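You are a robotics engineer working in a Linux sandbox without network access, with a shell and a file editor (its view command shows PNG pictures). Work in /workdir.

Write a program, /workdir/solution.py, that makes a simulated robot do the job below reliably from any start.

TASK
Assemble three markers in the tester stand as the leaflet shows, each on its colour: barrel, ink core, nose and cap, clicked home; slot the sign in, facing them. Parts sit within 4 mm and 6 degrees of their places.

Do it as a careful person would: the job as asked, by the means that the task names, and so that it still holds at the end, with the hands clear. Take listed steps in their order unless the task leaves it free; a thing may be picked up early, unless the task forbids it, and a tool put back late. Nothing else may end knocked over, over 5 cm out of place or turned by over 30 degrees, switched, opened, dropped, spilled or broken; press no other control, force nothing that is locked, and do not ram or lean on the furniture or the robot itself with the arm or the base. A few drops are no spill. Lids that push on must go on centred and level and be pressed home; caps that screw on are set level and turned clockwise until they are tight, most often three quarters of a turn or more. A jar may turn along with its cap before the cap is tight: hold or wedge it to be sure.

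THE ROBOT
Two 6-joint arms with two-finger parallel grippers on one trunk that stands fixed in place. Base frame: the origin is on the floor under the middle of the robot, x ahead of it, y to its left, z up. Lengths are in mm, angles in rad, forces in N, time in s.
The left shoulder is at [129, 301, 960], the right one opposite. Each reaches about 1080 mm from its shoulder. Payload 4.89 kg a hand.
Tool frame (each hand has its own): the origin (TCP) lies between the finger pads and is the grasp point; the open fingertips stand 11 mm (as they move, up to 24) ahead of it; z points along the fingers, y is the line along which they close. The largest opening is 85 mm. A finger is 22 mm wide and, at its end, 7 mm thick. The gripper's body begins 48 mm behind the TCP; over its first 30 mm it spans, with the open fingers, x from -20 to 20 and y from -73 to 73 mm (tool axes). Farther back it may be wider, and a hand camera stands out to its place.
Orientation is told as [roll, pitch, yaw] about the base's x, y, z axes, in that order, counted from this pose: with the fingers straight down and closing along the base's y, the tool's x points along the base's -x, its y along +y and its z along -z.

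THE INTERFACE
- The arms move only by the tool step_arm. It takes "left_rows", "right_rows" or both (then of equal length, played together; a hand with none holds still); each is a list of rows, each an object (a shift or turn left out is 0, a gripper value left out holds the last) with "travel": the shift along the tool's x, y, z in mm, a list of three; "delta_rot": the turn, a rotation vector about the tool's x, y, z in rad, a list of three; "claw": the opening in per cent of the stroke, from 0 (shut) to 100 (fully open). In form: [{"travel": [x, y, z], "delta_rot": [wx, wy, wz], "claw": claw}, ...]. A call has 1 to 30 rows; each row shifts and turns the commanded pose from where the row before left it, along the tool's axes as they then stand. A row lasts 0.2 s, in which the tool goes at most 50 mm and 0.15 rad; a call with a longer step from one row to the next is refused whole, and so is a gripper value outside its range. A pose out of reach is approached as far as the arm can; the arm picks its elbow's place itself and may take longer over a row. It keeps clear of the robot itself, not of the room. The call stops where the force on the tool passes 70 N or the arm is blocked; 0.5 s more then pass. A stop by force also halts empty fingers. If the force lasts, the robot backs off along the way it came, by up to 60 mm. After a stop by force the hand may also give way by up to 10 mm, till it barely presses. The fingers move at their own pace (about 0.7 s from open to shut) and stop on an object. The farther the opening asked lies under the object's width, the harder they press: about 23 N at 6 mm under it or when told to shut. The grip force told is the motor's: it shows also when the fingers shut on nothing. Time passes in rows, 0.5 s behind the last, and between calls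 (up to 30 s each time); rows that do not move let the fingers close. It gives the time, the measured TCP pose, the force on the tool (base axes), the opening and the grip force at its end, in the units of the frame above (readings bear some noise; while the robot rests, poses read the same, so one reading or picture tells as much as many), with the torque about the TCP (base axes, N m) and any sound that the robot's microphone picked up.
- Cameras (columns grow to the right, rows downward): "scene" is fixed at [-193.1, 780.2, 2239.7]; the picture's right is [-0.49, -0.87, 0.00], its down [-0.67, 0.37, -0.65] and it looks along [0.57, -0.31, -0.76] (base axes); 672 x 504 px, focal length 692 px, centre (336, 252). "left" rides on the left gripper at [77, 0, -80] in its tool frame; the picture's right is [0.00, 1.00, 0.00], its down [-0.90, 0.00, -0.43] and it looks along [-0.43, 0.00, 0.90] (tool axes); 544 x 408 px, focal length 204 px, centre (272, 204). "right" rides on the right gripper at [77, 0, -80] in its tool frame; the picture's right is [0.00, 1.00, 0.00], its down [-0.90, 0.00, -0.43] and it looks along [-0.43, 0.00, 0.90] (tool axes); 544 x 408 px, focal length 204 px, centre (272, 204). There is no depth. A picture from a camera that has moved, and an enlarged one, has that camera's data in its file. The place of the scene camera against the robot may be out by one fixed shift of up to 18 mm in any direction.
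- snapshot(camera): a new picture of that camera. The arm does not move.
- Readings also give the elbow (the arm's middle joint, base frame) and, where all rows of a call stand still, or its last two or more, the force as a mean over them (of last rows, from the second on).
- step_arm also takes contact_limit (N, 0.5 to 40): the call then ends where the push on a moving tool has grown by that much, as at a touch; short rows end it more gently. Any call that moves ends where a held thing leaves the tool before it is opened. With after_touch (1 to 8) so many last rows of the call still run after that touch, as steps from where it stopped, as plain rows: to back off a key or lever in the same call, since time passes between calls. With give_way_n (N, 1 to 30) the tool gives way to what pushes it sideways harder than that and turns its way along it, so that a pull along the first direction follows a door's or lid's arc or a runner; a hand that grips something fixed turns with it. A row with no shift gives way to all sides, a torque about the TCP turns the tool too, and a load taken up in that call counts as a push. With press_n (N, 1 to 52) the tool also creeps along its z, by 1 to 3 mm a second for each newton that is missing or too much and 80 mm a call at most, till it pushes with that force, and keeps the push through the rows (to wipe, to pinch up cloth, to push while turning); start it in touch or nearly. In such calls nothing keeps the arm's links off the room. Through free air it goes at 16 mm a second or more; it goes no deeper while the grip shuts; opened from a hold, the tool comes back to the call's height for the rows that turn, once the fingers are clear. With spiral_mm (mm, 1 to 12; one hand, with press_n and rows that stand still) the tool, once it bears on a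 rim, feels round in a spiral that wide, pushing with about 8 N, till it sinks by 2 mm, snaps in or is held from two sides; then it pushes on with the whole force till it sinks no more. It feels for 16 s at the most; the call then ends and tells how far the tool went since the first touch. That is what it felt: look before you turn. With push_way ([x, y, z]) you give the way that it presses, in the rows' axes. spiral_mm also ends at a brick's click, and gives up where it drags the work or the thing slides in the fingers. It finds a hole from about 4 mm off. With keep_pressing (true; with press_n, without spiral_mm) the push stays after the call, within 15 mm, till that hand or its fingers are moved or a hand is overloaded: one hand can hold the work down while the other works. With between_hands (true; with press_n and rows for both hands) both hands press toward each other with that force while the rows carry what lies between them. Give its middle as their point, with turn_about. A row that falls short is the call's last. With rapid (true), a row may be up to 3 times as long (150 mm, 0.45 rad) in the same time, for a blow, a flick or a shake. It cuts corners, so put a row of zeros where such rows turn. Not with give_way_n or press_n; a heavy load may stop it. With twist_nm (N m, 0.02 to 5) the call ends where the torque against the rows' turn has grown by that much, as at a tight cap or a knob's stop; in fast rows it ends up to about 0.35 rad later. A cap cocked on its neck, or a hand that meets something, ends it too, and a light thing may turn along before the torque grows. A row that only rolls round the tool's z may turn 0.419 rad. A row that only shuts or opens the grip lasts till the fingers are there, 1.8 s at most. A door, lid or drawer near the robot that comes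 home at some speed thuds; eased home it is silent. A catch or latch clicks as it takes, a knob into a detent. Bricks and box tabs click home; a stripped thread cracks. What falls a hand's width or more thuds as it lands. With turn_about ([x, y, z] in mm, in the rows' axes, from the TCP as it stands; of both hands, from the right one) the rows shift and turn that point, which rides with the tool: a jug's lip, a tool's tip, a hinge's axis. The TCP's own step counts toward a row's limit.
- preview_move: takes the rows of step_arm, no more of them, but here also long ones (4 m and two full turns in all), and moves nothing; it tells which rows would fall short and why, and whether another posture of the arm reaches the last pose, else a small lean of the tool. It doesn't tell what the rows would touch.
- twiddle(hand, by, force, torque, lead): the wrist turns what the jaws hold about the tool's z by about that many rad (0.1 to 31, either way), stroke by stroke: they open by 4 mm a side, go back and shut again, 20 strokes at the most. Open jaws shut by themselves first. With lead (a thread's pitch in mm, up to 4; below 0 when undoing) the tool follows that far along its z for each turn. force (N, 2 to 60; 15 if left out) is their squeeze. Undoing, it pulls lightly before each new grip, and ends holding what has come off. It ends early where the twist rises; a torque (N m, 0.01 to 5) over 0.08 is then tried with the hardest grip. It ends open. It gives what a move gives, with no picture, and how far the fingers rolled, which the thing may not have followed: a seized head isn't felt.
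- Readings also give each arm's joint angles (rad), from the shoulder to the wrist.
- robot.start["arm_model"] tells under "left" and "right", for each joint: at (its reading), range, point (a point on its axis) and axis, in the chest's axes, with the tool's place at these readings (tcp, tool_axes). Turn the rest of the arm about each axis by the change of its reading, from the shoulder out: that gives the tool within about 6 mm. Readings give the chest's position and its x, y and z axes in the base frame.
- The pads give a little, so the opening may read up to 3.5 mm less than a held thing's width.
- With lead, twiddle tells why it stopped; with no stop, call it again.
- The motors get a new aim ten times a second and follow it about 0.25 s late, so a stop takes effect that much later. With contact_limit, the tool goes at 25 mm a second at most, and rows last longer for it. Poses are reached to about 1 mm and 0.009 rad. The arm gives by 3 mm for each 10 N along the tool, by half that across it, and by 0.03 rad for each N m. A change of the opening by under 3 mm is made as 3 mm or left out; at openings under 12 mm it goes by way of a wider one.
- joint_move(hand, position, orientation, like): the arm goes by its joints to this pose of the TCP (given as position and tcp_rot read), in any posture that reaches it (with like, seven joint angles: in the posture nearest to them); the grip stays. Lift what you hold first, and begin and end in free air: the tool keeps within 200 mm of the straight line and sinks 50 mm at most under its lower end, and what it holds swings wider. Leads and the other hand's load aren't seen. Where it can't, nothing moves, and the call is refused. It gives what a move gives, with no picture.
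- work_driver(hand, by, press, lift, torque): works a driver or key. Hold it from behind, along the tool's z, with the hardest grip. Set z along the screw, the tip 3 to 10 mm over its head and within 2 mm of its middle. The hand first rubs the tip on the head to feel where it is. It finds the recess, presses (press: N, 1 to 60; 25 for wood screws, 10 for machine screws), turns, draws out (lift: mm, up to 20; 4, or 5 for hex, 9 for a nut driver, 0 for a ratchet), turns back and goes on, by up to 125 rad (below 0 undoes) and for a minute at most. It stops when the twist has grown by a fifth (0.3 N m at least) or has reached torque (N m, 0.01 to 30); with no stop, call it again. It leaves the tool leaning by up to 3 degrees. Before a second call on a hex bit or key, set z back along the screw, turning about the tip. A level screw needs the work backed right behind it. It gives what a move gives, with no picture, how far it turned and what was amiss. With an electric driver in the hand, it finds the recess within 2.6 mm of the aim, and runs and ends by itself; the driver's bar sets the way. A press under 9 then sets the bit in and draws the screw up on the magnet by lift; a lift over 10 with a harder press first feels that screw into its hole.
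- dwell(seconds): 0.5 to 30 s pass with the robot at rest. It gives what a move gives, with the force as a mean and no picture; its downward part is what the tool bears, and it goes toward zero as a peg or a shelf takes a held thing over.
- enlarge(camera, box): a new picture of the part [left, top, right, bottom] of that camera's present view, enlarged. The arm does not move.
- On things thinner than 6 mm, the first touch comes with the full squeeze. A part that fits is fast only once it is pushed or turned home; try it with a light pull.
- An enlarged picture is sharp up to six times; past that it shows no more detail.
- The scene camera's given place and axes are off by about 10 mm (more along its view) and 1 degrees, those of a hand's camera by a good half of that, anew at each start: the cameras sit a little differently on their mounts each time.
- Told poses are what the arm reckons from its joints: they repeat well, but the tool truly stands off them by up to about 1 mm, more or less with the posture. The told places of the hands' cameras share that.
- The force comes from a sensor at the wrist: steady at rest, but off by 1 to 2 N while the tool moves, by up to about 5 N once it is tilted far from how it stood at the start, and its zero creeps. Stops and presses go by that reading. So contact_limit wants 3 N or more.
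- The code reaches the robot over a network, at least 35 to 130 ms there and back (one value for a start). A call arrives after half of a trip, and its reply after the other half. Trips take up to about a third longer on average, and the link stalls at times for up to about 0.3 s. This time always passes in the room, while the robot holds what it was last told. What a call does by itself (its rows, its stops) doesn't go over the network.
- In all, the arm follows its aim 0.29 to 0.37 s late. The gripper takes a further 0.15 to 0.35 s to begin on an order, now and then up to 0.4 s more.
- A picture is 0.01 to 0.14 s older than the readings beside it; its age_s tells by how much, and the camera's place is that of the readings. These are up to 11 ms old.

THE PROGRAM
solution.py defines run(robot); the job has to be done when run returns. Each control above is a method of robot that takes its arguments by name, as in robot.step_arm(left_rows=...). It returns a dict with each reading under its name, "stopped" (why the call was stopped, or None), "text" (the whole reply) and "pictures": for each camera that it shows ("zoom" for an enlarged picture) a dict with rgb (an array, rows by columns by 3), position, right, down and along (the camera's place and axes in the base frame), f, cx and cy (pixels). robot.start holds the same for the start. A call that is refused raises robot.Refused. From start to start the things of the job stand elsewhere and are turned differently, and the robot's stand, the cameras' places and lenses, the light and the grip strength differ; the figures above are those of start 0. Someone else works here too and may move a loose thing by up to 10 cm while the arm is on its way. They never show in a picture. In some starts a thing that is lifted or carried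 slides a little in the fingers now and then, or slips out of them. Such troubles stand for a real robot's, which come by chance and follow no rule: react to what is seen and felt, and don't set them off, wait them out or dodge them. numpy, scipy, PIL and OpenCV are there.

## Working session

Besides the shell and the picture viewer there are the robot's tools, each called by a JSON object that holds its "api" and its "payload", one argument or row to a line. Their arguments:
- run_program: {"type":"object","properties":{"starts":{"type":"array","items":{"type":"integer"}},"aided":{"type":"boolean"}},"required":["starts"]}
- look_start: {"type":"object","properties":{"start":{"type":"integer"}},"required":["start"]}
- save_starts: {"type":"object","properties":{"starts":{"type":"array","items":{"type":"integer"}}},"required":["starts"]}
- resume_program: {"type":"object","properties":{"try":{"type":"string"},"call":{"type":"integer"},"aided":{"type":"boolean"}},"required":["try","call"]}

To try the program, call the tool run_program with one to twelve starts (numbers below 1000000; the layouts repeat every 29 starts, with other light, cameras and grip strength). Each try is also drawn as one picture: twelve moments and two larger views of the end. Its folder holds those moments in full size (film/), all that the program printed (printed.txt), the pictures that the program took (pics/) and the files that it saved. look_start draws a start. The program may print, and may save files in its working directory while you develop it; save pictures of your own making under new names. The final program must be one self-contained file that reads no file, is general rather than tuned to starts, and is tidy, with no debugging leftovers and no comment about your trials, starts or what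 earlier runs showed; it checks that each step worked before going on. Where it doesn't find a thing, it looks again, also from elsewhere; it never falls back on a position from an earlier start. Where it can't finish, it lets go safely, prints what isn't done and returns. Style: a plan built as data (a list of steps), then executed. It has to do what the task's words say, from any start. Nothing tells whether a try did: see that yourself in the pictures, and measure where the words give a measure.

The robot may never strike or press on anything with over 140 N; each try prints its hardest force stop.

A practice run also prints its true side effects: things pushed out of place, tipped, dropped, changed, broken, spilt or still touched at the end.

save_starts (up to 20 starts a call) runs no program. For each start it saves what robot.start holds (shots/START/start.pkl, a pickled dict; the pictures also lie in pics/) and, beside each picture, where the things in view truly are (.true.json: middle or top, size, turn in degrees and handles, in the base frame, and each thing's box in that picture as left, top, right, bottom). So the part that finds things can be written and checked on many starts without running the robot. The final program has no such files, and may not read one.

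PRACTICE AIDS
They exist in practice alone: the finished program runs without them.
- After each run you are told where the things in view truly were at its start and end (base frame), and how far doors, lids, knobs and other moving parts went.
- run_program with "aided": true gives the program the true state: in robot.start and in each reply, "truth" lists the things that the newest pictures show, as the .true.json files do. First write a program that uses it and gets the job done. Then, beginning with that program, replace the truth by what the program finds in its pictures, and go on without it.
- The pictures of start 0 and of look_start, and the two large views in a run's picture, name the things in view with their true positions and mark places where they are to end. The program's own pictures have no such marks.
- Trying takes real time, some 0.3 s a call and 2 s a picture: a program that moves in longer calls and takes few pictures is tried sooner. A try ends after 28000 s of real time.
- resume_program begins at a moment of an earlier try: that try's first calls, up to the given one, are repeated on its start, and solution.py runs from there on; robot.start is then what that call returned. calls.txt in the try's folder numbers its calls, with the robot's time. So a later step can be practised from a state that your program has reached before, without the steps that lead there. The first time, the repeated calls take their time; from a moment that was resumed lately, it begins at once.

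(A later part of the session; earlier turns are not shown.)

```bash
cd /workdir; for s in 120 125; do echo "#### $s"; n=$(grep -n 'watch_sign' runs/037_start$s/log.txt | head -1 | cut -d: -f1); sed -n "$((n-8)),$((n+95))p" runs/037_start$s/log.txt | grep -v ' look ' | cut -c1-170; done
```

```text
#### 120
 498.7 #286     refine measure_place red d [-0.03 -0.02 -0.  ] deg [-0.  0.  0.] share 0.99 at [844.09 308.28 792.42]
 498.7 #286     refine measure_place red d [ 0.32 -0.23 -0.02] deg [ 0.05 -0.15 -0.  ] share 0.86 at [844.41 308.04 792.4 ]
 507.9 #293     refine measure_sign yellow d [ 0.16 -0.15 -0.82] deg [-0.04  0.1  -0.02] share 1.00 at [902.32 546.94 751.63]
 517.6 #296    feel True err [0.07 0.85 0.7 ] F [-0.5  0.5  0.9] w 34.4
 518.9 #297    settle err [ 0.17 -0.15 -0.1 ] deg [-0.09 -0.08 -0.26] stretch 741
 522.7 #299     refine watch yellow d [ 0.   -5.19 11.61] roll -0.5 share 0.66 rival 0.00 1.3s err [-1. -5. 10.]
 524.7 #300    grip 0 w 3.2 f 38.2
 524.7 #301       TRUTH tester sign [893.0, 477.0, 896.0] 4 -90.0
 527.3 #302     refine watch yellow d [ 0.   -0.11 -0.45] roll 0.5 share 0.76 rival 0.45 1.6s err [-0. -0. -2.]
 527.3 #302    track_sign lowest 10.9 slid False
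 527.3 #303     refine watch yellow d [ 0.   -0.06 -0.46] roll 0.5 share 0.76 rival 0.47 2.0s err [-0. -0. -2.]
 527.3 #303    track_sign lowest 10.9 slid False
 527.3 #304       TRUTH tester sign [891.0, 442.0, 897.0] 4 -90.0
 530.4 #304    feel True err [-0.39 -0.6   0.91] F [-0.6  0.9  0.1] w 2.8
 530.4 #305     refine watch yellow d [ 0.    0.14 -1.12] roll 0.6 share 0.78 rival 0.48 1.1s err [-0. -0. -3.]
 530.4 #305    track_sign lowest 12.0 slid False
 530.4 #306       TRUTH tester sign [888.0, 409.0, 896.0] 3 -90.0
 532.9 #306    feel True err [-0.36  0.79 -0.13] F [-0.2  1.5  0.4] w 2.8
 532.9 #307     refine watch yellow d [ 0.    0.43 -1.88] roll 1.1 share 0.73 rival 0.00 1.4s err [-0.  1. -3.]
 532.9 #307    track_sign lowest 11.8 slid False
 532.9 #308       TRUTH tester sign [886.0, 375.0, 897.0] 3 -90.0
 535.5 #308    feel True err [-0.24 -0.1  -0.16] F [-0.3  1.2  0.2] w 2.8
 535.5 #309     refine watch yellow d [ 0.    0.08 -2.24] roll 0.7 share 0.69 rival 0.00 1.6s err [-0.  0. -4.]
 535.5 #309    track_sign lowest 11.7 slid False
 535.5 #310       TRUTH tester sign [885.0, 341.0, 897.0] 3 -90.0
 538.1 #310    feel True err [ 1.5  -0.61  0.3 ] F [-0.5  0.5  0.4] w 2.8
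 538.1 #311     refine watch yellow d [ 0.    1.05 -2.82] roll 1.1 share 0.52 rival 0.37 1.3s err [-0.  1. -4.]
 538.1 #311    track_sign lowest 12.0 slid False
 538.1 #312       TRUTH tester sign [883.0, 307.0, 897.0] 3 -90.0
 540.7 #312    feel True err [-0.05  0.06 -0.1 ] F [-0.5  0.8  0.1] w 2.8
 540.7 #313     refine watch yellow d [ 0.    0.77 -3.41] roll 0.7 share 0.54 rival 0.25 1.6s err [-0.  1. -5.]
 540.7 #313    track_sign lowest 11.9 slid False
 540.7 #314       TRUTH tester sign [881.0, 274.0, 897.0] 3 -90.0
 543.3 #314    feel True err [0.22 0.92 0.45] F [-0.5  0.7  0.6] w 2.8
 543.3 #315     refine watch yellow d [ 0.    0.92 -3.85] roll 0.9 share 0.42 rival 0.34 1.3s err [-1.  1. -5.]
 543.3 #315    track_sign lowest 12.1 slid False
 543.3 #316       TRUTH tester sign [879.0, 247.0, 896.0] 3 -90.0
 545.7 #316    feel True err [ 0.46 -0.64 -0.29] F [-0.1  0.4  0.1] w 2.8
 545.7 #317     refine watch yellow d [ 0.    0.93 -4.45] roll 0.8 share 0.63 rival 0.40 1.4s err [-0.  1. -6.]
 545.7 #317    track_sign lowest 6.0 slid True
 545.7 #318       TRUTH tester sign [879.0, 247.0, 902.0] 3 -90.0
 547.4 #319     refine watch yellow d [ 0.    0.09 -0.07] roll -0.1 share 0.64 rival 0.41 1.6s err [-0.  1. -6.]
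 547.4 #319    track_sign lowest 12.0 slid True
 547.4 #320     refine hover_sign black d [ 0.23  0.28 -0.  ] deg [ 0.  0. -0.] share 1.00 at [895.95 321.07 792.42]
 547.4 #320     refine measure_corner white d [-0.08 -0.    0.  ] deg [-0.  0. -0.] share 0.67 at [882.76 320.12 806.84]
 547.4 #320     refine measure_corner white d [ 0.   -4.19  0.  ] deg [-0. -0. -0.] share 1.00 at [882.77 315.93 806.75]
 547.4 #320     refine measure_corner white d [0.32 0.   0.  ] deg [-0.  0.  0.] share 1.00 at [883.09 315.93 806.77]
 547.4 #321       TRUTH tester sign [878.0, 250.0, 885.0] 2 -90.0
 551.2 #321    feel False err [ 0.15 -1.17  5.37] F [-0.3 -0.4  1.7] w 2.8
 551.2 #322       TRUTH tester sign [875.0, 249.0, 884.0] 4 -90.0
 552.6 #322    grip 13 w 12.8 f 0.0
 553.7 #323    feel True err [-0.44  0.    0.6 ] F [-0.5 -0.3  1.1] w 12.8
 553.7 #324       TRUTH tester sign [878.0, 249.0, 884.0] 2 -90.0
 555.3 #324    grip 0 w 2.8 f 38.7
 555.3 #324    regrip_sign done
 555.3 #325     refine watch yellow d [ 0.    2.43 -5.03] roll 0.7 share 0.54 rival 0.17 1.4s err [-0.  1. -6.]
 555.3 #325    track_sign lowest -5.9 slid True
 555.3 #326       TRUTH tester sign [878.0, 249.0, 901.0] 2 -90.0
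 557.5 #327     refine watch yellow d [ 0.    0.25 -0.25] roll -0.0 share 0.55 rival 0.17 1.8s err [-0.  1. -5.]
 557.5 #327    track_sign lowest 11.6 slid True
 557.5 #328     refine hover_sign black d [-0.04  0.03 -0.  ] deg [ 0.  0. -0.] share 1.00 at [895.68 320.83 792.42]
 557.5 #328     refine measure_corner white d [-0.05 -0.    0.  ] deg [-0.  0. -0.] share 0.72 at [881.28 321.48 805.8 ]
 557.5 #328     refine measure_corner white d [-0.   -4.31  0.  ] deg [0. 0. 0.] share 1.00 at [881.28 317.16 805.73]
 557.5 #328     refine measure_corner white d [0.29 0.   0.  ] deg [-0.  0.  0.] share 1.00 at [881.57 317.16 805.74]
 557.5 #329       TRUTH tester sign [894.0, 257.0, 894.0] 4 -90.0
 559.7 #329    settle err [ 0.15 -0.09 -0.12] deg [-0.05 -0.04  0.09] stretch 747
 559.7 #330       TRUTH tester sign [894.0, 257.0, 888.0] 4 -90.0
 561.1 #330    feel True err [0.01 0.01 0.08] F [-0.3  0.4  0.4] w 2.8
 561.1 #331       TRUTH tester sign [894.0, 259.0, 888.0] 4 -90.0
 562.2 #331    feel True err [ 0.11  0.31 -0.22] F [-0.7 -0.3  0.9] w 2.8
 562.2 #332       TRUTH tester sign [894.0, 254.0, 885.0] 1 -90.0
 564.0 #332    feel True err [0.8  0.23 1.86] F [-1.3  0.7  3.6] w 2.8
 565.2 #333    feel False err [ 0.7   0.73 27.36] F [-0.9  0.6  1.8] w 2.8
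 565.2 #334     refine watch yellow d [0.   4.55 0.06] roll 0.1 share 0.68 rival 0.32 1.0s err [ 0.  2. -6.]
 565.2 #334    track_sign lowest -4.2 slid True
 565.2 #334    lower_sign False foot -4.2
 565.2 #335     refine watch yellow d [0.   4.56 0.01] roll 0.1 share 0.65 rival 0.34 1.6s err [ 0.  2. -6.]
 565.2 #335    track_sign lowest -4.2 slid True
 565.2 #336       TRUTH tester sign [894.0, 254.0, 901.0] 1 -90.0
 567.8 #337     refine watch yellow d [ 0.    4.38 -0.13] roll -0.0 share 0.65 rival 0.38 1.3s err [ 0.  1. -6.]
 567.8 #337    track_sign lowest 11.5 slid True
 567.8 #338       TRUTH tester sign [877.0, 251.0, 901.0] 3 -90.0
 569.8 #338    feel True err [-0.7   0.16 -0.35] F [ 0.  -0.3  0.4] w 2.8
#### 125
 496.7 #288     refine measure_place red d [-0.01  0.02 -0.  ] deg [-0.  0. -0.] share 1.00 at [844.37 358.75 794.25]
 496.7 #288     refine measure_place red d [ 0.06  0.13 -0.03] deg [-0.01 -0.21  0.  ] share 0.93 at [844.43 358.88 794.22]
 505.9 #295     refine measure_sign yellow d [ 0.11 -0.15 -1.76] deg [-0.05  0.18  0.06] share 1.00 at [902.18 597.46 752.5 ]
 515.7 #298    feel True err [0.7  0.71 0.19] F [ 0.5  0.  -0.1] w 33.9
 521.1 #302    settle err [-0.3  -0.09  0.39] deg [ 0.02 -0.   -0.32] stretch 748
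 525.1 #304     refine watch yellow d [ 0.   -6.98 15.33] roll -0.3 share 0.43 rival 0.30 1.1s err [-1. -6. 15.]
 527.1 #305    grip 0 w 3.1 f 25.8
 527.1 #306       TRUTH tester sign [893.0, 528.0, 895.0] 4 -90.0
 529.6 #307     refine watch yellow d [ 0.   -6.84 14.75] roll 0.8 share 0.50 rival 0.00 1.3s err [-1. -6. 15.]
 529.6 #307    track_sign lowest 23.5 slid True
 529.6 #308     refine watch yellow d [ 0.   -0.07 -0.05] roll -0.0 share 0.50 rival 0.31 1.5s err [-1. -6. 14.]
 529.6 #308    track_sign lowest 23.5 slid True
 529.6 #309       TRUTH tester sign [891.0, 494.0, 894.0] 3 -90.0
 532.5 #309    feel True err [ 0.6  -0.32  0.77] F [ 1.6  1.  -1.4] w 2.8
 532.5 #310     refine watch yellow d [ 0.    0.81 -0.34] roll -0.0 share 0.50 rival 0.35 1.3s err [-0. -6. 14.]
 532.5 #310    track_sign lowest 22.9 slid True
 532.5 #311       TRUTH tester sign [889.0, 461.0, 892.0] 3 -90.0
 535.1 #311    feel True err [-0.09  0.34 -0.09] F [ 0.2  1.1 -0.6] w 2.8
 535.1 #312     refine watch yellow d [ 0.    1.78 -1.18] roll 0.6 share 0.47 rival 0.26 1.6s err [-1. -5. 13.]
 535.1 #312    track_sign lowest 20.7 slid True
 535.1 #313       TRUTH tester sign [887.0, 427.0, 890.0] 3 -90.0
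 537.7 #313    feel True err [ 0.28  0.6  -0.12] F [ 0.4  1.7 -1.1] w 2.8
 537.7 #314     refine watch yellow d [ 0.    1.93 -1.87] roll 0.1 share 0.52 rival 0.00 1.4s err [-0. -4. 12.]
 537.7 #314    track_sign lowest 18.8 slid True
 537.7 #315       TRUTH tester sign [885.0, 394.0, 887.0] 3 -90.0
 540.2 #315    feel True err [-0.05  0.53 -0.56] F [ 0.5  1.1 -0.2] w 2.8
 540.2 #316     refine watch yellow d [ 0.   -0.52 -2.27] roll 0.4 share 0.44 rival 0.35 1.4s err [-0. -6. 12.]
 540.2 #316    track_sign lowest 16.2 slid True
 540.2 #317       TRUTH tester sign [882.0, 360.0, 886.0] 2 -90.0
 542.7 #317    feel True err [ 0.12 -0.45  0.32] F [ 0.5  1.9 -0.8] w 2.8
 542.7 #318     refine watch yellow d [ 0.    3.1  -3.05] roll -0.2 share 0.50 rival 0.27 1.2s err [-0. -3. 11.]
 542.7 #318    track_sign lowest 15.3 slid True
 542.7 #319       TRUTH tester sign [881.0, 327.0, 884.0] 2 -90.0
 545.3 #319    feel True err [0.32 0.61 0.44] F [-0.1  1.6  2.4] w 2.8
 545.3 #320     refine watch yellow d [ 0.    3.99 -3.33] roll 0.2 share 0.38 rival 0.36 1.2s err [-0. -2. 11.]
 545.3 #320    track_sign lowest 13.0 slid True
 545.3 #321       TRUTH tester sign [878.0, 305.0, 884.0] 2 -90.0
 547.5 #321    feel True err [-0.42  0.37  1.85] F [0.4 2.8 4.5] w 2.8
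 547.5 #322     refine watch yellow d [ 0.    4.07 -3.71] roll -0.2 share 0.51 rival 0.20 1.2s err [ 0. -2. 11.]
 547.5 #322    track_sign lowest 9.7 slid True
 547.5 #323       TRUTH tester sign [878.0, 300.0, 885.0] 2 -90.0
 549.1 #323    feel True err [ 0.03 -0.61 -2.04] F [0.7 1.3 1.2] w 2.8
 549.1 #324     refine watch yellow d [ 0.   -0.1   0.04] roll 0.0 share 0.52 rival 0.29 1.8s err [ 0. -3. 11.]
 549.1 #324    track_sign lowest 9.9 slid True
 549.1 #325     refine hover_sign black d [0.44 0.43 0.  ] deg [ 0. -0. -0.] share 1.00 at [896.41 371.71 794.25]
 549.1 #325     refine measure_corner white d [-0.44  0.   -0.  ] deg [ 0.  0. -0.] share 1.00 at [881.87 366.98 804.12]
 549.1 #325     refine measure_corner white d [ 0.    4.92 -0.  ] deg [-0.  0.  0.] share 0.88 at [881.89 371.9  804.1 ]
 549.1 #325     refine measure_corner white d [ 0.32 -0.    0.  ] deg [0. 0. 0.] share 1.00 at [882.21 371.9  804.11]
 550.8 #326    feel False err [ 0.01  4.11 19.96] F [0.6 1.4 1.1] w 2.8
 550.8 #327       TRUTH tester sign [876.0, 299.0, 884.0] 4 -90.0
 552.2 #327    grip 13 w 12.9 f 0.0
 553.5 #328    feel True err [-0.01  0.64  0.17] F [ 0.5 -0.2  0.4] w 12.9
 553.5 #329       TRUTH tester sign [878.0, 299.0, 884.0] 2 -90.0
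 554.9 #329    grip 0 w 2.8 f 25.8
 554.9 #329    regrip_sign done
 554.9 #330     refine watch yellow d [ 0.   -1.93  9.36] roll 0.4 share 0.47 rival 0.19 1.5s err [-0. -3. 11.]
 554.9 #330    track_sign lowest 8.8 slid True
 554.9 #331     refine hover_sign black d [0.36 0.7  0.  ] deg [ 0. -0. -0.] share 1.00 at [896.33 371.97 794.25]
 554.9 #331     refine measure_corner white d [-0.32  0.    0.  ] deg [-0. -0. -0.] share 1.00 at [881.22 367.27 804.16]
 554.9 #331     refine measure_corner white d [ 0.    6.39 -0.  ] deg [0. 0. 0.] share 1.00 at [881.24 373.65 804.22]
 554.9 #331     refine measure_corner white d [ 0.35 -0.   -0.  ] deg [0. 0. 0.] share 1.00 at [881.58 373.65 804.23]
 554.9 #332       TRUTH tester sign [892.0, 300.0, 886.0] 2 -90.0
 559.8 #335       TRUTH tester sign [896.0, 301.0, 905.0] 2 -90.0
 561.6 #336       TRUTH tester sign [895.0, 299.0, 925.0] 2 -90.0
 563.1 #337       TRUTH tester sign [897.0, 548.0, 910.0] 20 -88.0
 567.5 #338       TRUTH tester sign [897.0, 548.0, 880.0] 20 -88.0
 569.8 #338    feel False err [-0.3 -0.1 50.3] F [ 0.  -0.1  1.3] w 2.8
 569.8 #339       TRUTH tester sign [896.0, 561.0, 856.0] 12 -89.0
 571.1 #339    grip 22.8 w 22.7 f 0.1
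```

```bash
cd /workdir; for s in 103 121 122 123 124 126; do echo "#### $s"; grep 'refine watch' runs/037_start$s/log.txt | sed -E 's/.*yellow d//' | awk 'NR==1||NR>7' | cut -c1-110; grep -E 'regrip|lower_sign' runs/037_start$s/log.txt; done
```

```text
#### 103
 [  0.   -11.21   5.27] roll 0.4 share 0.47 rival 0.00 1.2s err [ -1. -12.   4.]
 [-0.    5.08 -1.79] roll -0.1 share 0.43 rival 0.19 1.4s err [-0.  5. -3.]
 [ 0.    6.47 -1.78] roll 0.1 share 0.36 rival 0.27 1.0s err [-1.  6. -3.]
 [-0.    6.74 -1.98] roll 0.0 share 0.42 rival 0.22 2.1s err [-0.  6. -3.]
 [-0.    6.78 -0.75] roll -0.2 share 0.44 rival 0.09 1.1s err [-1.  6. -2.]
 564.4 #344    lower_sign True foot -30.3
#### 121
 [-0.    0.12  5.12] roll -0.2 share 0.93 rival 0.00 1.1s err [-1.  0.  3.]
 [ 0.   -0.71  0.2 ] roll -0.2 share 0.77 rival 0.28 1.4s err [-0. -0. -2.]
 [-0.   -0.92  0.1 ] roll -0.2 share 0.58 rival 0.37 1.3s err [-1. -1. -2.]
 [-0.   -0.95 -0.14] roll -0.1 share 0.79 rival 0.42 1.6s err [-1. -1. -2.]
 [-0.    0.47  0.29] roll -0.1 share 0.73 rival 0.36 1.1s err [-0. -1. -1.]
 574.4 #344    lower_sign True foot -30.9
#### 122
 [ 0.   -5.61 11.65] roll 0.2 share 0.58 rival 0.00 1.5s err [-2. -6. 10.]
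 [ 0.    1.97 -1.7 ] roll 0.1 share 0.55 rival 0.26 1.1s err [-1.  2. -3.]
 [ 0.    2.31 -1.85] roll 0.4 share 0.50 rival 0.40 1.1s err [-1.  2. -4.]
 [ 0.    2.37 -1.85] roll 0.2 share 0.60 rival 0.42 1.3s err [-0.  2. -3.]
 [ 0.    2.12 -0.82] roll -0.2 share 0.53 rival 0.41 1.0s err [-0.  2. -3.]
 547.3 #340    lower_sign True foot -31.5
#### 123
 [ 0.   -8.16  7.26] roll 0.1 share 0.71 rival 0.00 1.4s err [ 0. -8.  6.]
 [ 0.    2.43 -0.55] roll -0.1 share 0.51 rival 0.26 1.9s err [ 0.  2. -1.]
 [ 0.    3.27 -0.85] roll 0.1 share 0.50 rival 0.37 1.2s err [ 0.  3. -1.]
 [ 0.    3.28 -0.8 ] roll 0.0 share 0.53 rival 0.41 1.3s err [-0.  3. -1.]
 [ 0.    4.44 -0.06] roll -0.3 share 0.58 rival 0.12 1.3s err [ 0.  3. -1.]
 565.4 #348    lower_sign True foot -31.0
#### 124
 [ -0.    16.41 -13.29] roll -0.4 share 0.55 rival 0.15 1.8s err [  2.  16. -12.]
 [ 0.   -2.68  0.02] roll 0.3 share 0.48 rival 0.40 1.5s err [-0. -9.  3.]
 [ 0.   -4.31 -0.45] roll 0.1 share 0.39 rival 0.30 1.6s err [  0. -10.   4.]
 [ 0.   -4.55 -0.74] roll 0.3 share 0.46 rival 0.33 1.2s err [ -0. -10.   4.]
 [ 0.   -8.47  0.33] roll 0.4 share 0.45 rival 0.15 1.1s err [ -0. -11.   3.]
 [ 0.   -8.82  1.16] roll 0.3 share 0.46 rival 0.26 1.5s err [ -0. -11.   3.]
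 [ 0.    0.55 -0.21] roll -0.0 share 0.45 rival 0.24 1.2s err [  1. -10.   4.]
 [  0.   -10.48  -1.51] roll -0.0 share 0.46 rival 0.15 1.0s err [  0. -11.   2.]
 [-0.   -0.03  0.08] roll 0.0 share 0.44 rival 0.23 1.7s err [  0. -11.   2.]
 [ 0.   -0.47  1.73] roll 0.0 share 0.44 rival 0.24 1.0s err [ -0. -10.   3.]
 [ 0.   -0.18  1.72] roll -0.0 share 0.45 rival 0.25 1.1s err [ -0. -10.   3.]
 [-0.   -5.92  0.4 ] roll 0.4 share 0.44 rival 0.22 0.9s err [  0. -11.   3.]
 [ 0.   -5.89  1.23] roll 0.4 share 0.45 rival 0.26 0.9s err [ -0. -11.   4.]
 [  0.   -10.44  -0.72] roll 0.1 share 0.45 rival 0.15 0.9s err [ -0. -10.   2.]
 554.3 #330    regrip_sign done
 572.8 #346    lower_sign False foot -30.3
 584.8 #356    regrip_sign done
 601.7 #370    lower_sign True foot -29.9
#### 126
 [ 0.   -9.31 -1.63] roll 0.1 share 0.75 rival 0.00 1.1s err [  0. -10.  -2.]
 [0.   4.43 0.54] roll 0.1 share 0.59 rival 0.28 1.2s err [ 0.  4. -0.]
 [0.   5.28 0.57] roll -0.1 share 0.50 rival 0.40 1.6s err [-0.  6.  0.]
 [0.   0.85 0.39] roll 0.0 share 0.61 rival 0.39 1.6s err [-0.  6.  1.]
 [-0.    3.91 -0.56] roll -0.2 share 0.61 rival 0.22 1.3s err [-0.  5.  0.]
 [ 0.    3.67 -0.56] roll -0.2 share 0.60 rival 0.41 1.3s err [-0.  5.  0.]
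 [ 0.    5.21 -0.61] roll -0.4 share 0.60 rival 0.08 1.6s err [0. 6. 0.]
 556.8 #339    regrip_sign done
 573.5 #353    lower_sign True foot -29.8
```

```bash
cd /workdir; for s in 125 124 103 120; do grep 'look.*watch_sign' runs/037_start$s/log.txt | awk '{print $4}' | tr '\n' ' '; echo; done; cat dev/vm.py; cat src/b_vision.py
```

```text
78 79 80 81 82 83 84 85 86 87 88 90 
78 79 80 81 82 83 84 85 86 87 89 90 91 93 94 95 96 98 99 101 
78 79 80 81 82 83 84 85 86 87 89 
78 79 80 81 82 83 84 85 86 87 88 90 91 93 94 95 96 98 99 100 102 103 104 105 107 108 109 111 112 113 114 116 117 118 120 121 122 123 125 126 127 129 130 131 132 134 135 136 138 139 140 141 143 144 145 147 148 149 150 152 153 154 156 157 158 159 161 162 164 
import pickle,sys,numpy as np,cv2,glob
sys.path.insert(0,'dev'); from show import mont
cols,w=int(sys.argv[1]),int(sys.argv[2]); ims=[]
for a in sys.argv[3:]:
    r,ix,*m=a.split(':'); V=pickle.load(open(glob.glob('runs/'+r+'*')[0]+'/views.pkl','rb')); N=len(V)
    for i in eval('['+ix+']'):
        who,n,rgb,cam,f,c,marks,pose=V[i]; im=np.clip(rgb*1.3,0,255).astype('uint8')
        for k,(mm,px) in enumerate(eval('marks'+(m[0].replace(';',':') if m else ''))):
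            for u,v in px: im[int(round(v)),int(round(u))]=[(255,255,0),(255,0,255),(0,255,255)][k%3]
        cv2.putText(im,'%d %s #%d'%(i%N,who,n),(3,18),0,0.6,(255,255,0),1); ims.append(im)
cv2.imwrite('v/a.png',mont(ims,cols,w,w*3//4)[...,::-1])
# ------------------------------------------------------------------ seeing

# How purely a pixel shows each colour, and the level from which it counts as that colour.
TINTS = {
    'red': (lambda r, g, b: (r - g - 0.8 * np.abs(g - b)) / (r + 10), 0.3),
    'green': (lambda r, g, b: (g - np.maximum(r, 0.7 * b + 0.3 * r)) / np.minimum(g + 10, 80), 0.17),
    'blue': (lambda r, g, b: (b - 0.75 * g - 0.25 * r) / (b + 10), 0.25),
    'yellow': (lambda r, g, b: (g - b - np.abs(r - 1.15 * g)) / (g + 10), 0.35),
    'white': (lambda r, g, b: (np.minimum(g, b) - np.maximum(r - g, 0)) / 100, 0.6),
    'black': (lambda r, g, b: 1 - r / 60, 0.6),
}


def colour_cast(rgb):
    """The colour cast of a picture, from its grey surfaces."""
    rgb = rgb.astype(np.float32)
    level = rgb.mean(2)
    grey = (level > 40) & (level < 235) & (np.ptp(rgb, axis=2) < 0.3 * level)
    return np.median(rgb[grey] / level[grey][:, None], axis=0) if grey.any() else np.ones(3)


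class View:
    """A picture with its camera, whose axes are the picture's right, down and along."""

    def __init__(self, rgb, camera, focal, centre):
        self.rgb, self.camera, self.focal, self.centre = rgb, camera, focal, centre
        self.size = rgb.shape[:2]
        self.tints, self.labelled = {}, {}

    def project(self, points):
        local = self.camera.local(points)
        return self.centre + self.focal * local[..., :2] / np.maximum(local[..., 2:], 1)

    def rays(self, pixels):
        flat = (pixels - self.centre) / self.focal
        return np.concatenate([flat, np.ones_like(flat[..., :1])], -1) @ self.camera.frame.T

    def at_height(self, pixels, height):
        """Where the rays through these pixels meet a level plane."""
        eye, rays = self.camera.origin, self.rays(pixels)
        return eye + rays * (height - eye[2]) / np.minimum(rays[..., 2:], -0.05)

    def pixels_per_mm(self, point):
        return self.focal / max(self.camera.local(point)[2], 1)

    def within(self, pixels, margin=0):
        return ((pixels >= margin) & (pixels <= np.array(self.size[::-1]) - 1 - margin)).all(-1)

    def tint(self, colour):
        if colour not in self.tints:
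            self.tints[colour] = TINTS[colour][0](*np.moveaxis(self.rgb, 2, 0))
        return self.tints[colour]

    def patches(self, colour):
        """The connected patches of a colour: their label picture, areas and middles."""
        if colour not in self.labelled:
            mask = (self.tint(colour) > TINTS[colour][1]).astype(np.uint8)
            _, labels, stats, middles = cv2.connectedComponentsWithStats(mask, connectivity=4)
            self.labelled[colour] = labels, stats[:, cv2.CC_STAT_AREA], middles
        return self.labelled[colour]

    def spots(self, colour, height, least):
        """The middles of the patches that would cover so many square mm at a height."""
        _, areas, middles = self.patches(colour)
        return [middle for area, middle in zip(areas[1:], middles[1:])
                if area > max(20, least * self.pixels_per_mm(self.at_height(middle, height)) ** 2)]

    def edges(self, colour, pixels, normals, span):
        """How far along each normal the colour ends, and whether it was seen to end."""
        steps = np.arange(-span - 2, span + 2.01, 0.5)
        spots = pixels[:, None] + steps[:, None] * normals[:, None]
        tint, *rgb = (map_coordinates(plane, [spots[..., 1], spots[..., 0]], order=1, mode='nearest')
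                      for plane in (self.tint(colour), *np.moveaxis(self.rgb, 2, 0)))
        fall = np.maximum(-gaussian_filter1d(tint, 2.5, order=1, mode='nearest'), 0)
        strength = fall ** 2 * (np.gradient(rgb, axis=2) ** 2).sum(0)
        peak = steps[strength.argmax(1)]
        weight = strength * (np.abs(steps - peak[:, None]) <= 1.5) + 1e-12
        seen = (fall.max(1) > 0.012) & (np.abs(peak) <= span)
        return (weight * steps).sum(1) / weight.sum(1), seen


def paint(view, shape, pose):
    """The mask of a shape's surfaces, and the rim of each section in space."""
    eye_height = pose.local(view.camera.origin)[2]
    mask, rims = np.zeros(view.size, np.uint8), []
    for corners, surface in sorted(shape, key=lambda s: -abs(s.corners[:, 2].mean() - eye_height)):
        points = pose.at(corners)
        pixels = np.clip(view.project(points), -20000, 20000).astype(np.float32)
        hull = cv2.convexHull(pixels, returnPoints=False)[:, 0]
        cv2.fillConvexPoly(mask, np.int32(np.round(pixels[hull] * 16)), surface, shift=4)
        rims.append(points[hull])
    return mask, rims


def border(view, shape, pose):
    """Points in space at which a shape's colour ends, with outward normals in the picture."""
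    mask, rims = paint(view, shape, pose)
    points, normals = [], []
    for rim in rims:
        rim = np.vstack([rim, rim[:1]])
        lengths = np.linalg.norm(np.diff(rim, axis=0), axis=1)
        run = np.r_[0, np.cumsum(lengths)]
        pitch = 2.5 / view.pixels_per_mm(rim.mean(0))
        marks = np.arange(pitch / 2, run[-1] - pitch / 2, pitch)
        before, here, after = (np.stack([np.interp(marks + lead * pitch, run, c) for c in rim.T], 1)
                               for lead in (-0.4, 0, 0.4))
        tangents = view.project(after) - view.project(before)
        points.append(here)
        normals.append(tangents[:, ::-1] * [1, -1] / (np.hypot(*tangents.T)[:, None] + 1e-9))
    points, normals = np.vstack(points), np.vstack(normals)
    pixels = view.project(points)
    inner, outer = (map_coordinates(mask, (pixels + lead * normals).T[::-1], order=0).astype(int)
                    for lead in (-1.5, 1.5))
    keep = (inner + outer == COLOURED) & view.within(pixels, 4)
    return points[keep], (normals * (inner - outer)[:, None])[keep]


def overlap(view, colour, shape, pose):
    """How well a shape explains the colour patches that it touches, from 0 to 1."""
    mask, rims = paint(view, shape, pose)
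    if view.within(view.project(np.vstack(rims))).mean() < 0.8:
        return 0.0
    labels, areas, _ = view.patches(colour)
    covered, shaded = (np.bincount(labels[mask == surface], minlength=len(areas))
                       for surface in (COLOURED, SHADED))
    return covered[1:].sum() / max(covered[0] + (areas - shaded)[1:][covered[1:] > 0].sum(), 1)


def refine(views, colour, shape, start, shift, turn=(0, 0, 0), pivot=(0, 0, 0), using=None,
           spans=(4, 2, 1)):
    """Fit a shape's outline to the colour edges in the views.

    shift and turn (about pivot) are the likely errors of start, in its own axes; using
    picks the outline's points that count; spans are the distances searched, pass by pass.
    Returns the pose and the share of the outline that lies on an edge.
    """
    slack = np.maximum(np.r_[shift, turn], 1e-5)
    pose, change, share = start, np.zeros(6), 0.0
    for span in spans:
        slopes, gaps, total = [], [], 0
        for view in views:
            points, normals = border(view, shape, pose)
            keep = using(pose.local(points)) if using else np.ones(len(points), bool)
            if not keep.any():
                continue
            points, normals, total = points[keep], normals[keep], total + keep.sum()
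            scale, pixels = view.pixels_per_mm(points.mean(0)), view.project(points)
            offsets, seen = view.edges(colour, pixels, normals, max(span * scale, 2))
            slope = np.stack([((view.project(points + axis) - pixels) * normals).sum(1)
                              for axis in start.frame.T], 1) / scale
            levers = (points - pose.at(pivot)) @ start.frame
            slopes.append(np.c_[slope, np.cross(levers, slope)][seen])
            gaps.append(offsets[seen] / scale)
        if sum(map(len, gaps)) < 3:
            return start, 0.0
        slopes, gaps, step = np.vstack(slopes), np.concatenate(gaps), np.zeros(6)
        for width in np.geomspace(2 * span, span / 4, 7):
            weight = 400 / len(gaps) / (1 + ((gaps - slopes @ step) / width) ** 2) ** 2
            step = np.linalg.solve((slopes.T * weight) @ slopes + np.diag(slack ** -2),
                                   (slopes.T * weight) @ gaps - change / slack ** 2)
        change += step
        pose = start @ offset(*(change[:3] + pivot), turn=change[3:]) @ offset(*np.negative(pivot))
        share = (np.abs(gaps - slopes @ step) < 0.6).sum() / total
    return pose, share


def best_first(scored):
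    return sorted(scored, key=lambda item: -item[0])


def coloured_centres(shape):
    return [section.corners.mean(0) for section in shape if section.surface == COLOURED]


def search(view, colour, shape, height, frames, turn=(0, 0, 0)):
    """The (overlap, pose) pairs of a shape with its origin at this height, the best first."""
    centres, found = coloured_centres(shape), []
    for middle in view.spots(colour, height, 40):
        guesses = [Pose(view.at_height(middle, height + (frame @ centre)[2]) - frame @ centre, frame)
                   for frame in frames for centre in centres]
        scores = [overlap(view, colour, shape, guess) for guess in guesses]
        for best in np.argsort(scores)[::-1][:2]:
            if scores[best] > 0.25:
                level = 10 * (np.abs(guesses[best].frame[2]) < 0.7)
                pose, _ = refine([view], colour, shape, guesses[best], level, turn,
                                 np.mean(centres, 0), spans=(8, 4, 2))
                found.append((overlap(view, colour, shape, pose), pose))
    return best_first(found)


def lumps(views, colour, cells):
    """The middles of the largest bodies of a colour in a block of cells, from views round it."""
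    solid = np.isfinite(cells[..., 0])
    for view in views:
        pixels = view.project(cells[solid])
        solid[solid] = map_coordinates(view.patches(colour)[0], pixels.T[::-1], order=0) > 0
    bodies, _ = label(solid)
    sizes = np.bincount(bodies.ravel())[1:]
    return [cells[bodies == body + 1].mean(0) for body in np.argsort(-sizes)[:3] if sizes[body] > 40]


def cover(view, colour, shape, pose):
    """The share of a shape's coloured surface at which the view shows that colour."""
    inside = paint(view, shape, pose)[0] == COLOURED
    return np.count_nonzero(view.patches(colour)[0][inside]) / max(inside.sum(), 1)


def match_loose(views, colour, shape, guess, using=None, standing=False):
    """How well a shape matches the views near a rough guess, from 0 to 1, and its pose there."""
    shift, turn = ((10, 10, 0), (0, 0, 0)) if standing else ((10, 10, 10), (0.3, 0.3, 0))
    pose, share = refine(views, colour, shape, guess, shift, turn, np.mean(coloured_centres(shape), 0),
                         using, spans=(8, 5, 3, 2, 1))
    return share * min(cover(view, colour, shape, pose) for view in views), pose


def search_loose(views, colour, shape, cells):
    """The (match, pose) pairs of a shape that lies anyhow within a block of cells."""
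    frames = [turned(heading * UP) @ turned(tilt * Y) for tilt in np.arange(7) * np.pi / 6
              for heading in np.arange(12 if np.sin(tilt) > 0.1 else 1) * np.pi / 6]
    centres, found = coloured_centres(shape), []
    for point in lumps(views, colour, cells):
        guesses = [Pose(point - frame @ centre, frame) for frame in frames for centre in centres]
        guesses.sort(key=lambda guess: -sum(overlap(view, colour, shape, guess) for view in views))
        matches = best_first(match_loose(views, colour, shape, guess @ offset(z=along))
                             for guess, along in product(guesses[:4], (0, -10, 10)))
        best = matches[0][1]
        flipped = best @ offset(z=2 * best.local(point)[2], turn=np.pi * Y)
        found += matches + [match_loose(views, colour, shape, flipped)]
    return found


def mouth_light(views, pose):
    """How bright the mouth of a cap in this pose is against its outside; 1 if it does not show."""
    ratios = []
    for view in views:
        mask, light = paint(view, CAP.shape + CAP_MOUTH, pose)[0], view.rgb.sum(2)
        if np.count_nonzero(mask == SHADED) > 40:
            ratios.append(np.median(light[mask == SHADED]) / np.median(light[mask == COLOURED]))
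    return np.mean(ratios or [1])


def solve_mount(views, stand, places):
    """The camera's error on its mount and the stand's pose, from views of the empty rings.

    Also returns the scatter of the rings' edges round that solution.
    """
    edges = []
    for view, colour in product(views, COLOURS):
        matches = search(view, colour, RING, stand.origin[2], [stand.frame])
        if not matches:
            continue
        ring, share = refine([view], colour, RING, matches[0][1], (20, 20, 20))
        if share > 0.6:
            points, normals = border(view, RING, ring)
            pixels = view.project(points)
            offsets, seen = view.edges(colour, pixels, normals, 3)
            outer = np.linalg.norm(points - ring.origin, axis=1) > (RING_OUTER + RING_INNER) / 2
            edges.append((view, colour, (pixels + offsets[:, None] * normals)[seen], outer[seen]))
    if len(edges) < 2 * len(views):
        return offset(), stand, np.inf

    def poses(x):
        return offset(*x[:3], turn=x[3:6]), stand @ offset(*x[6:9], turn=x[9] * UP)

    def misfit(x):
        error, base = poses(x)
        gaps = []
        for view, colour, pixels, outer in edges:
            centre = base.at(places[colour] * Y)
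            true_view = View(view.rgb, view.camera @ error, view.focal, view.centre)
            radii = np.linalg.norm(true_view.at_height(pixels, centre[2]) - centre, axis=1)
            gaps.append(radii - np.where(outer, RING_OUTER + x[10], RING_INNER + x[11]))
        return np.concatenate(gaps)

    fit = least_squares(misfit, np.zeros(12), loss='soft_l1', f_scale=0.2, x_scale='jac')
    return (*poses(fit.x), np.percentile(np.abs(fit.fun), 95))
```

```bash
cd /workdir; python dev/vm.py 4 440 "037_start125:78,79,84,87" "037_start124:78,80,86,89" "037_start103:78,80,85,89"
```

```text
(no output)
```

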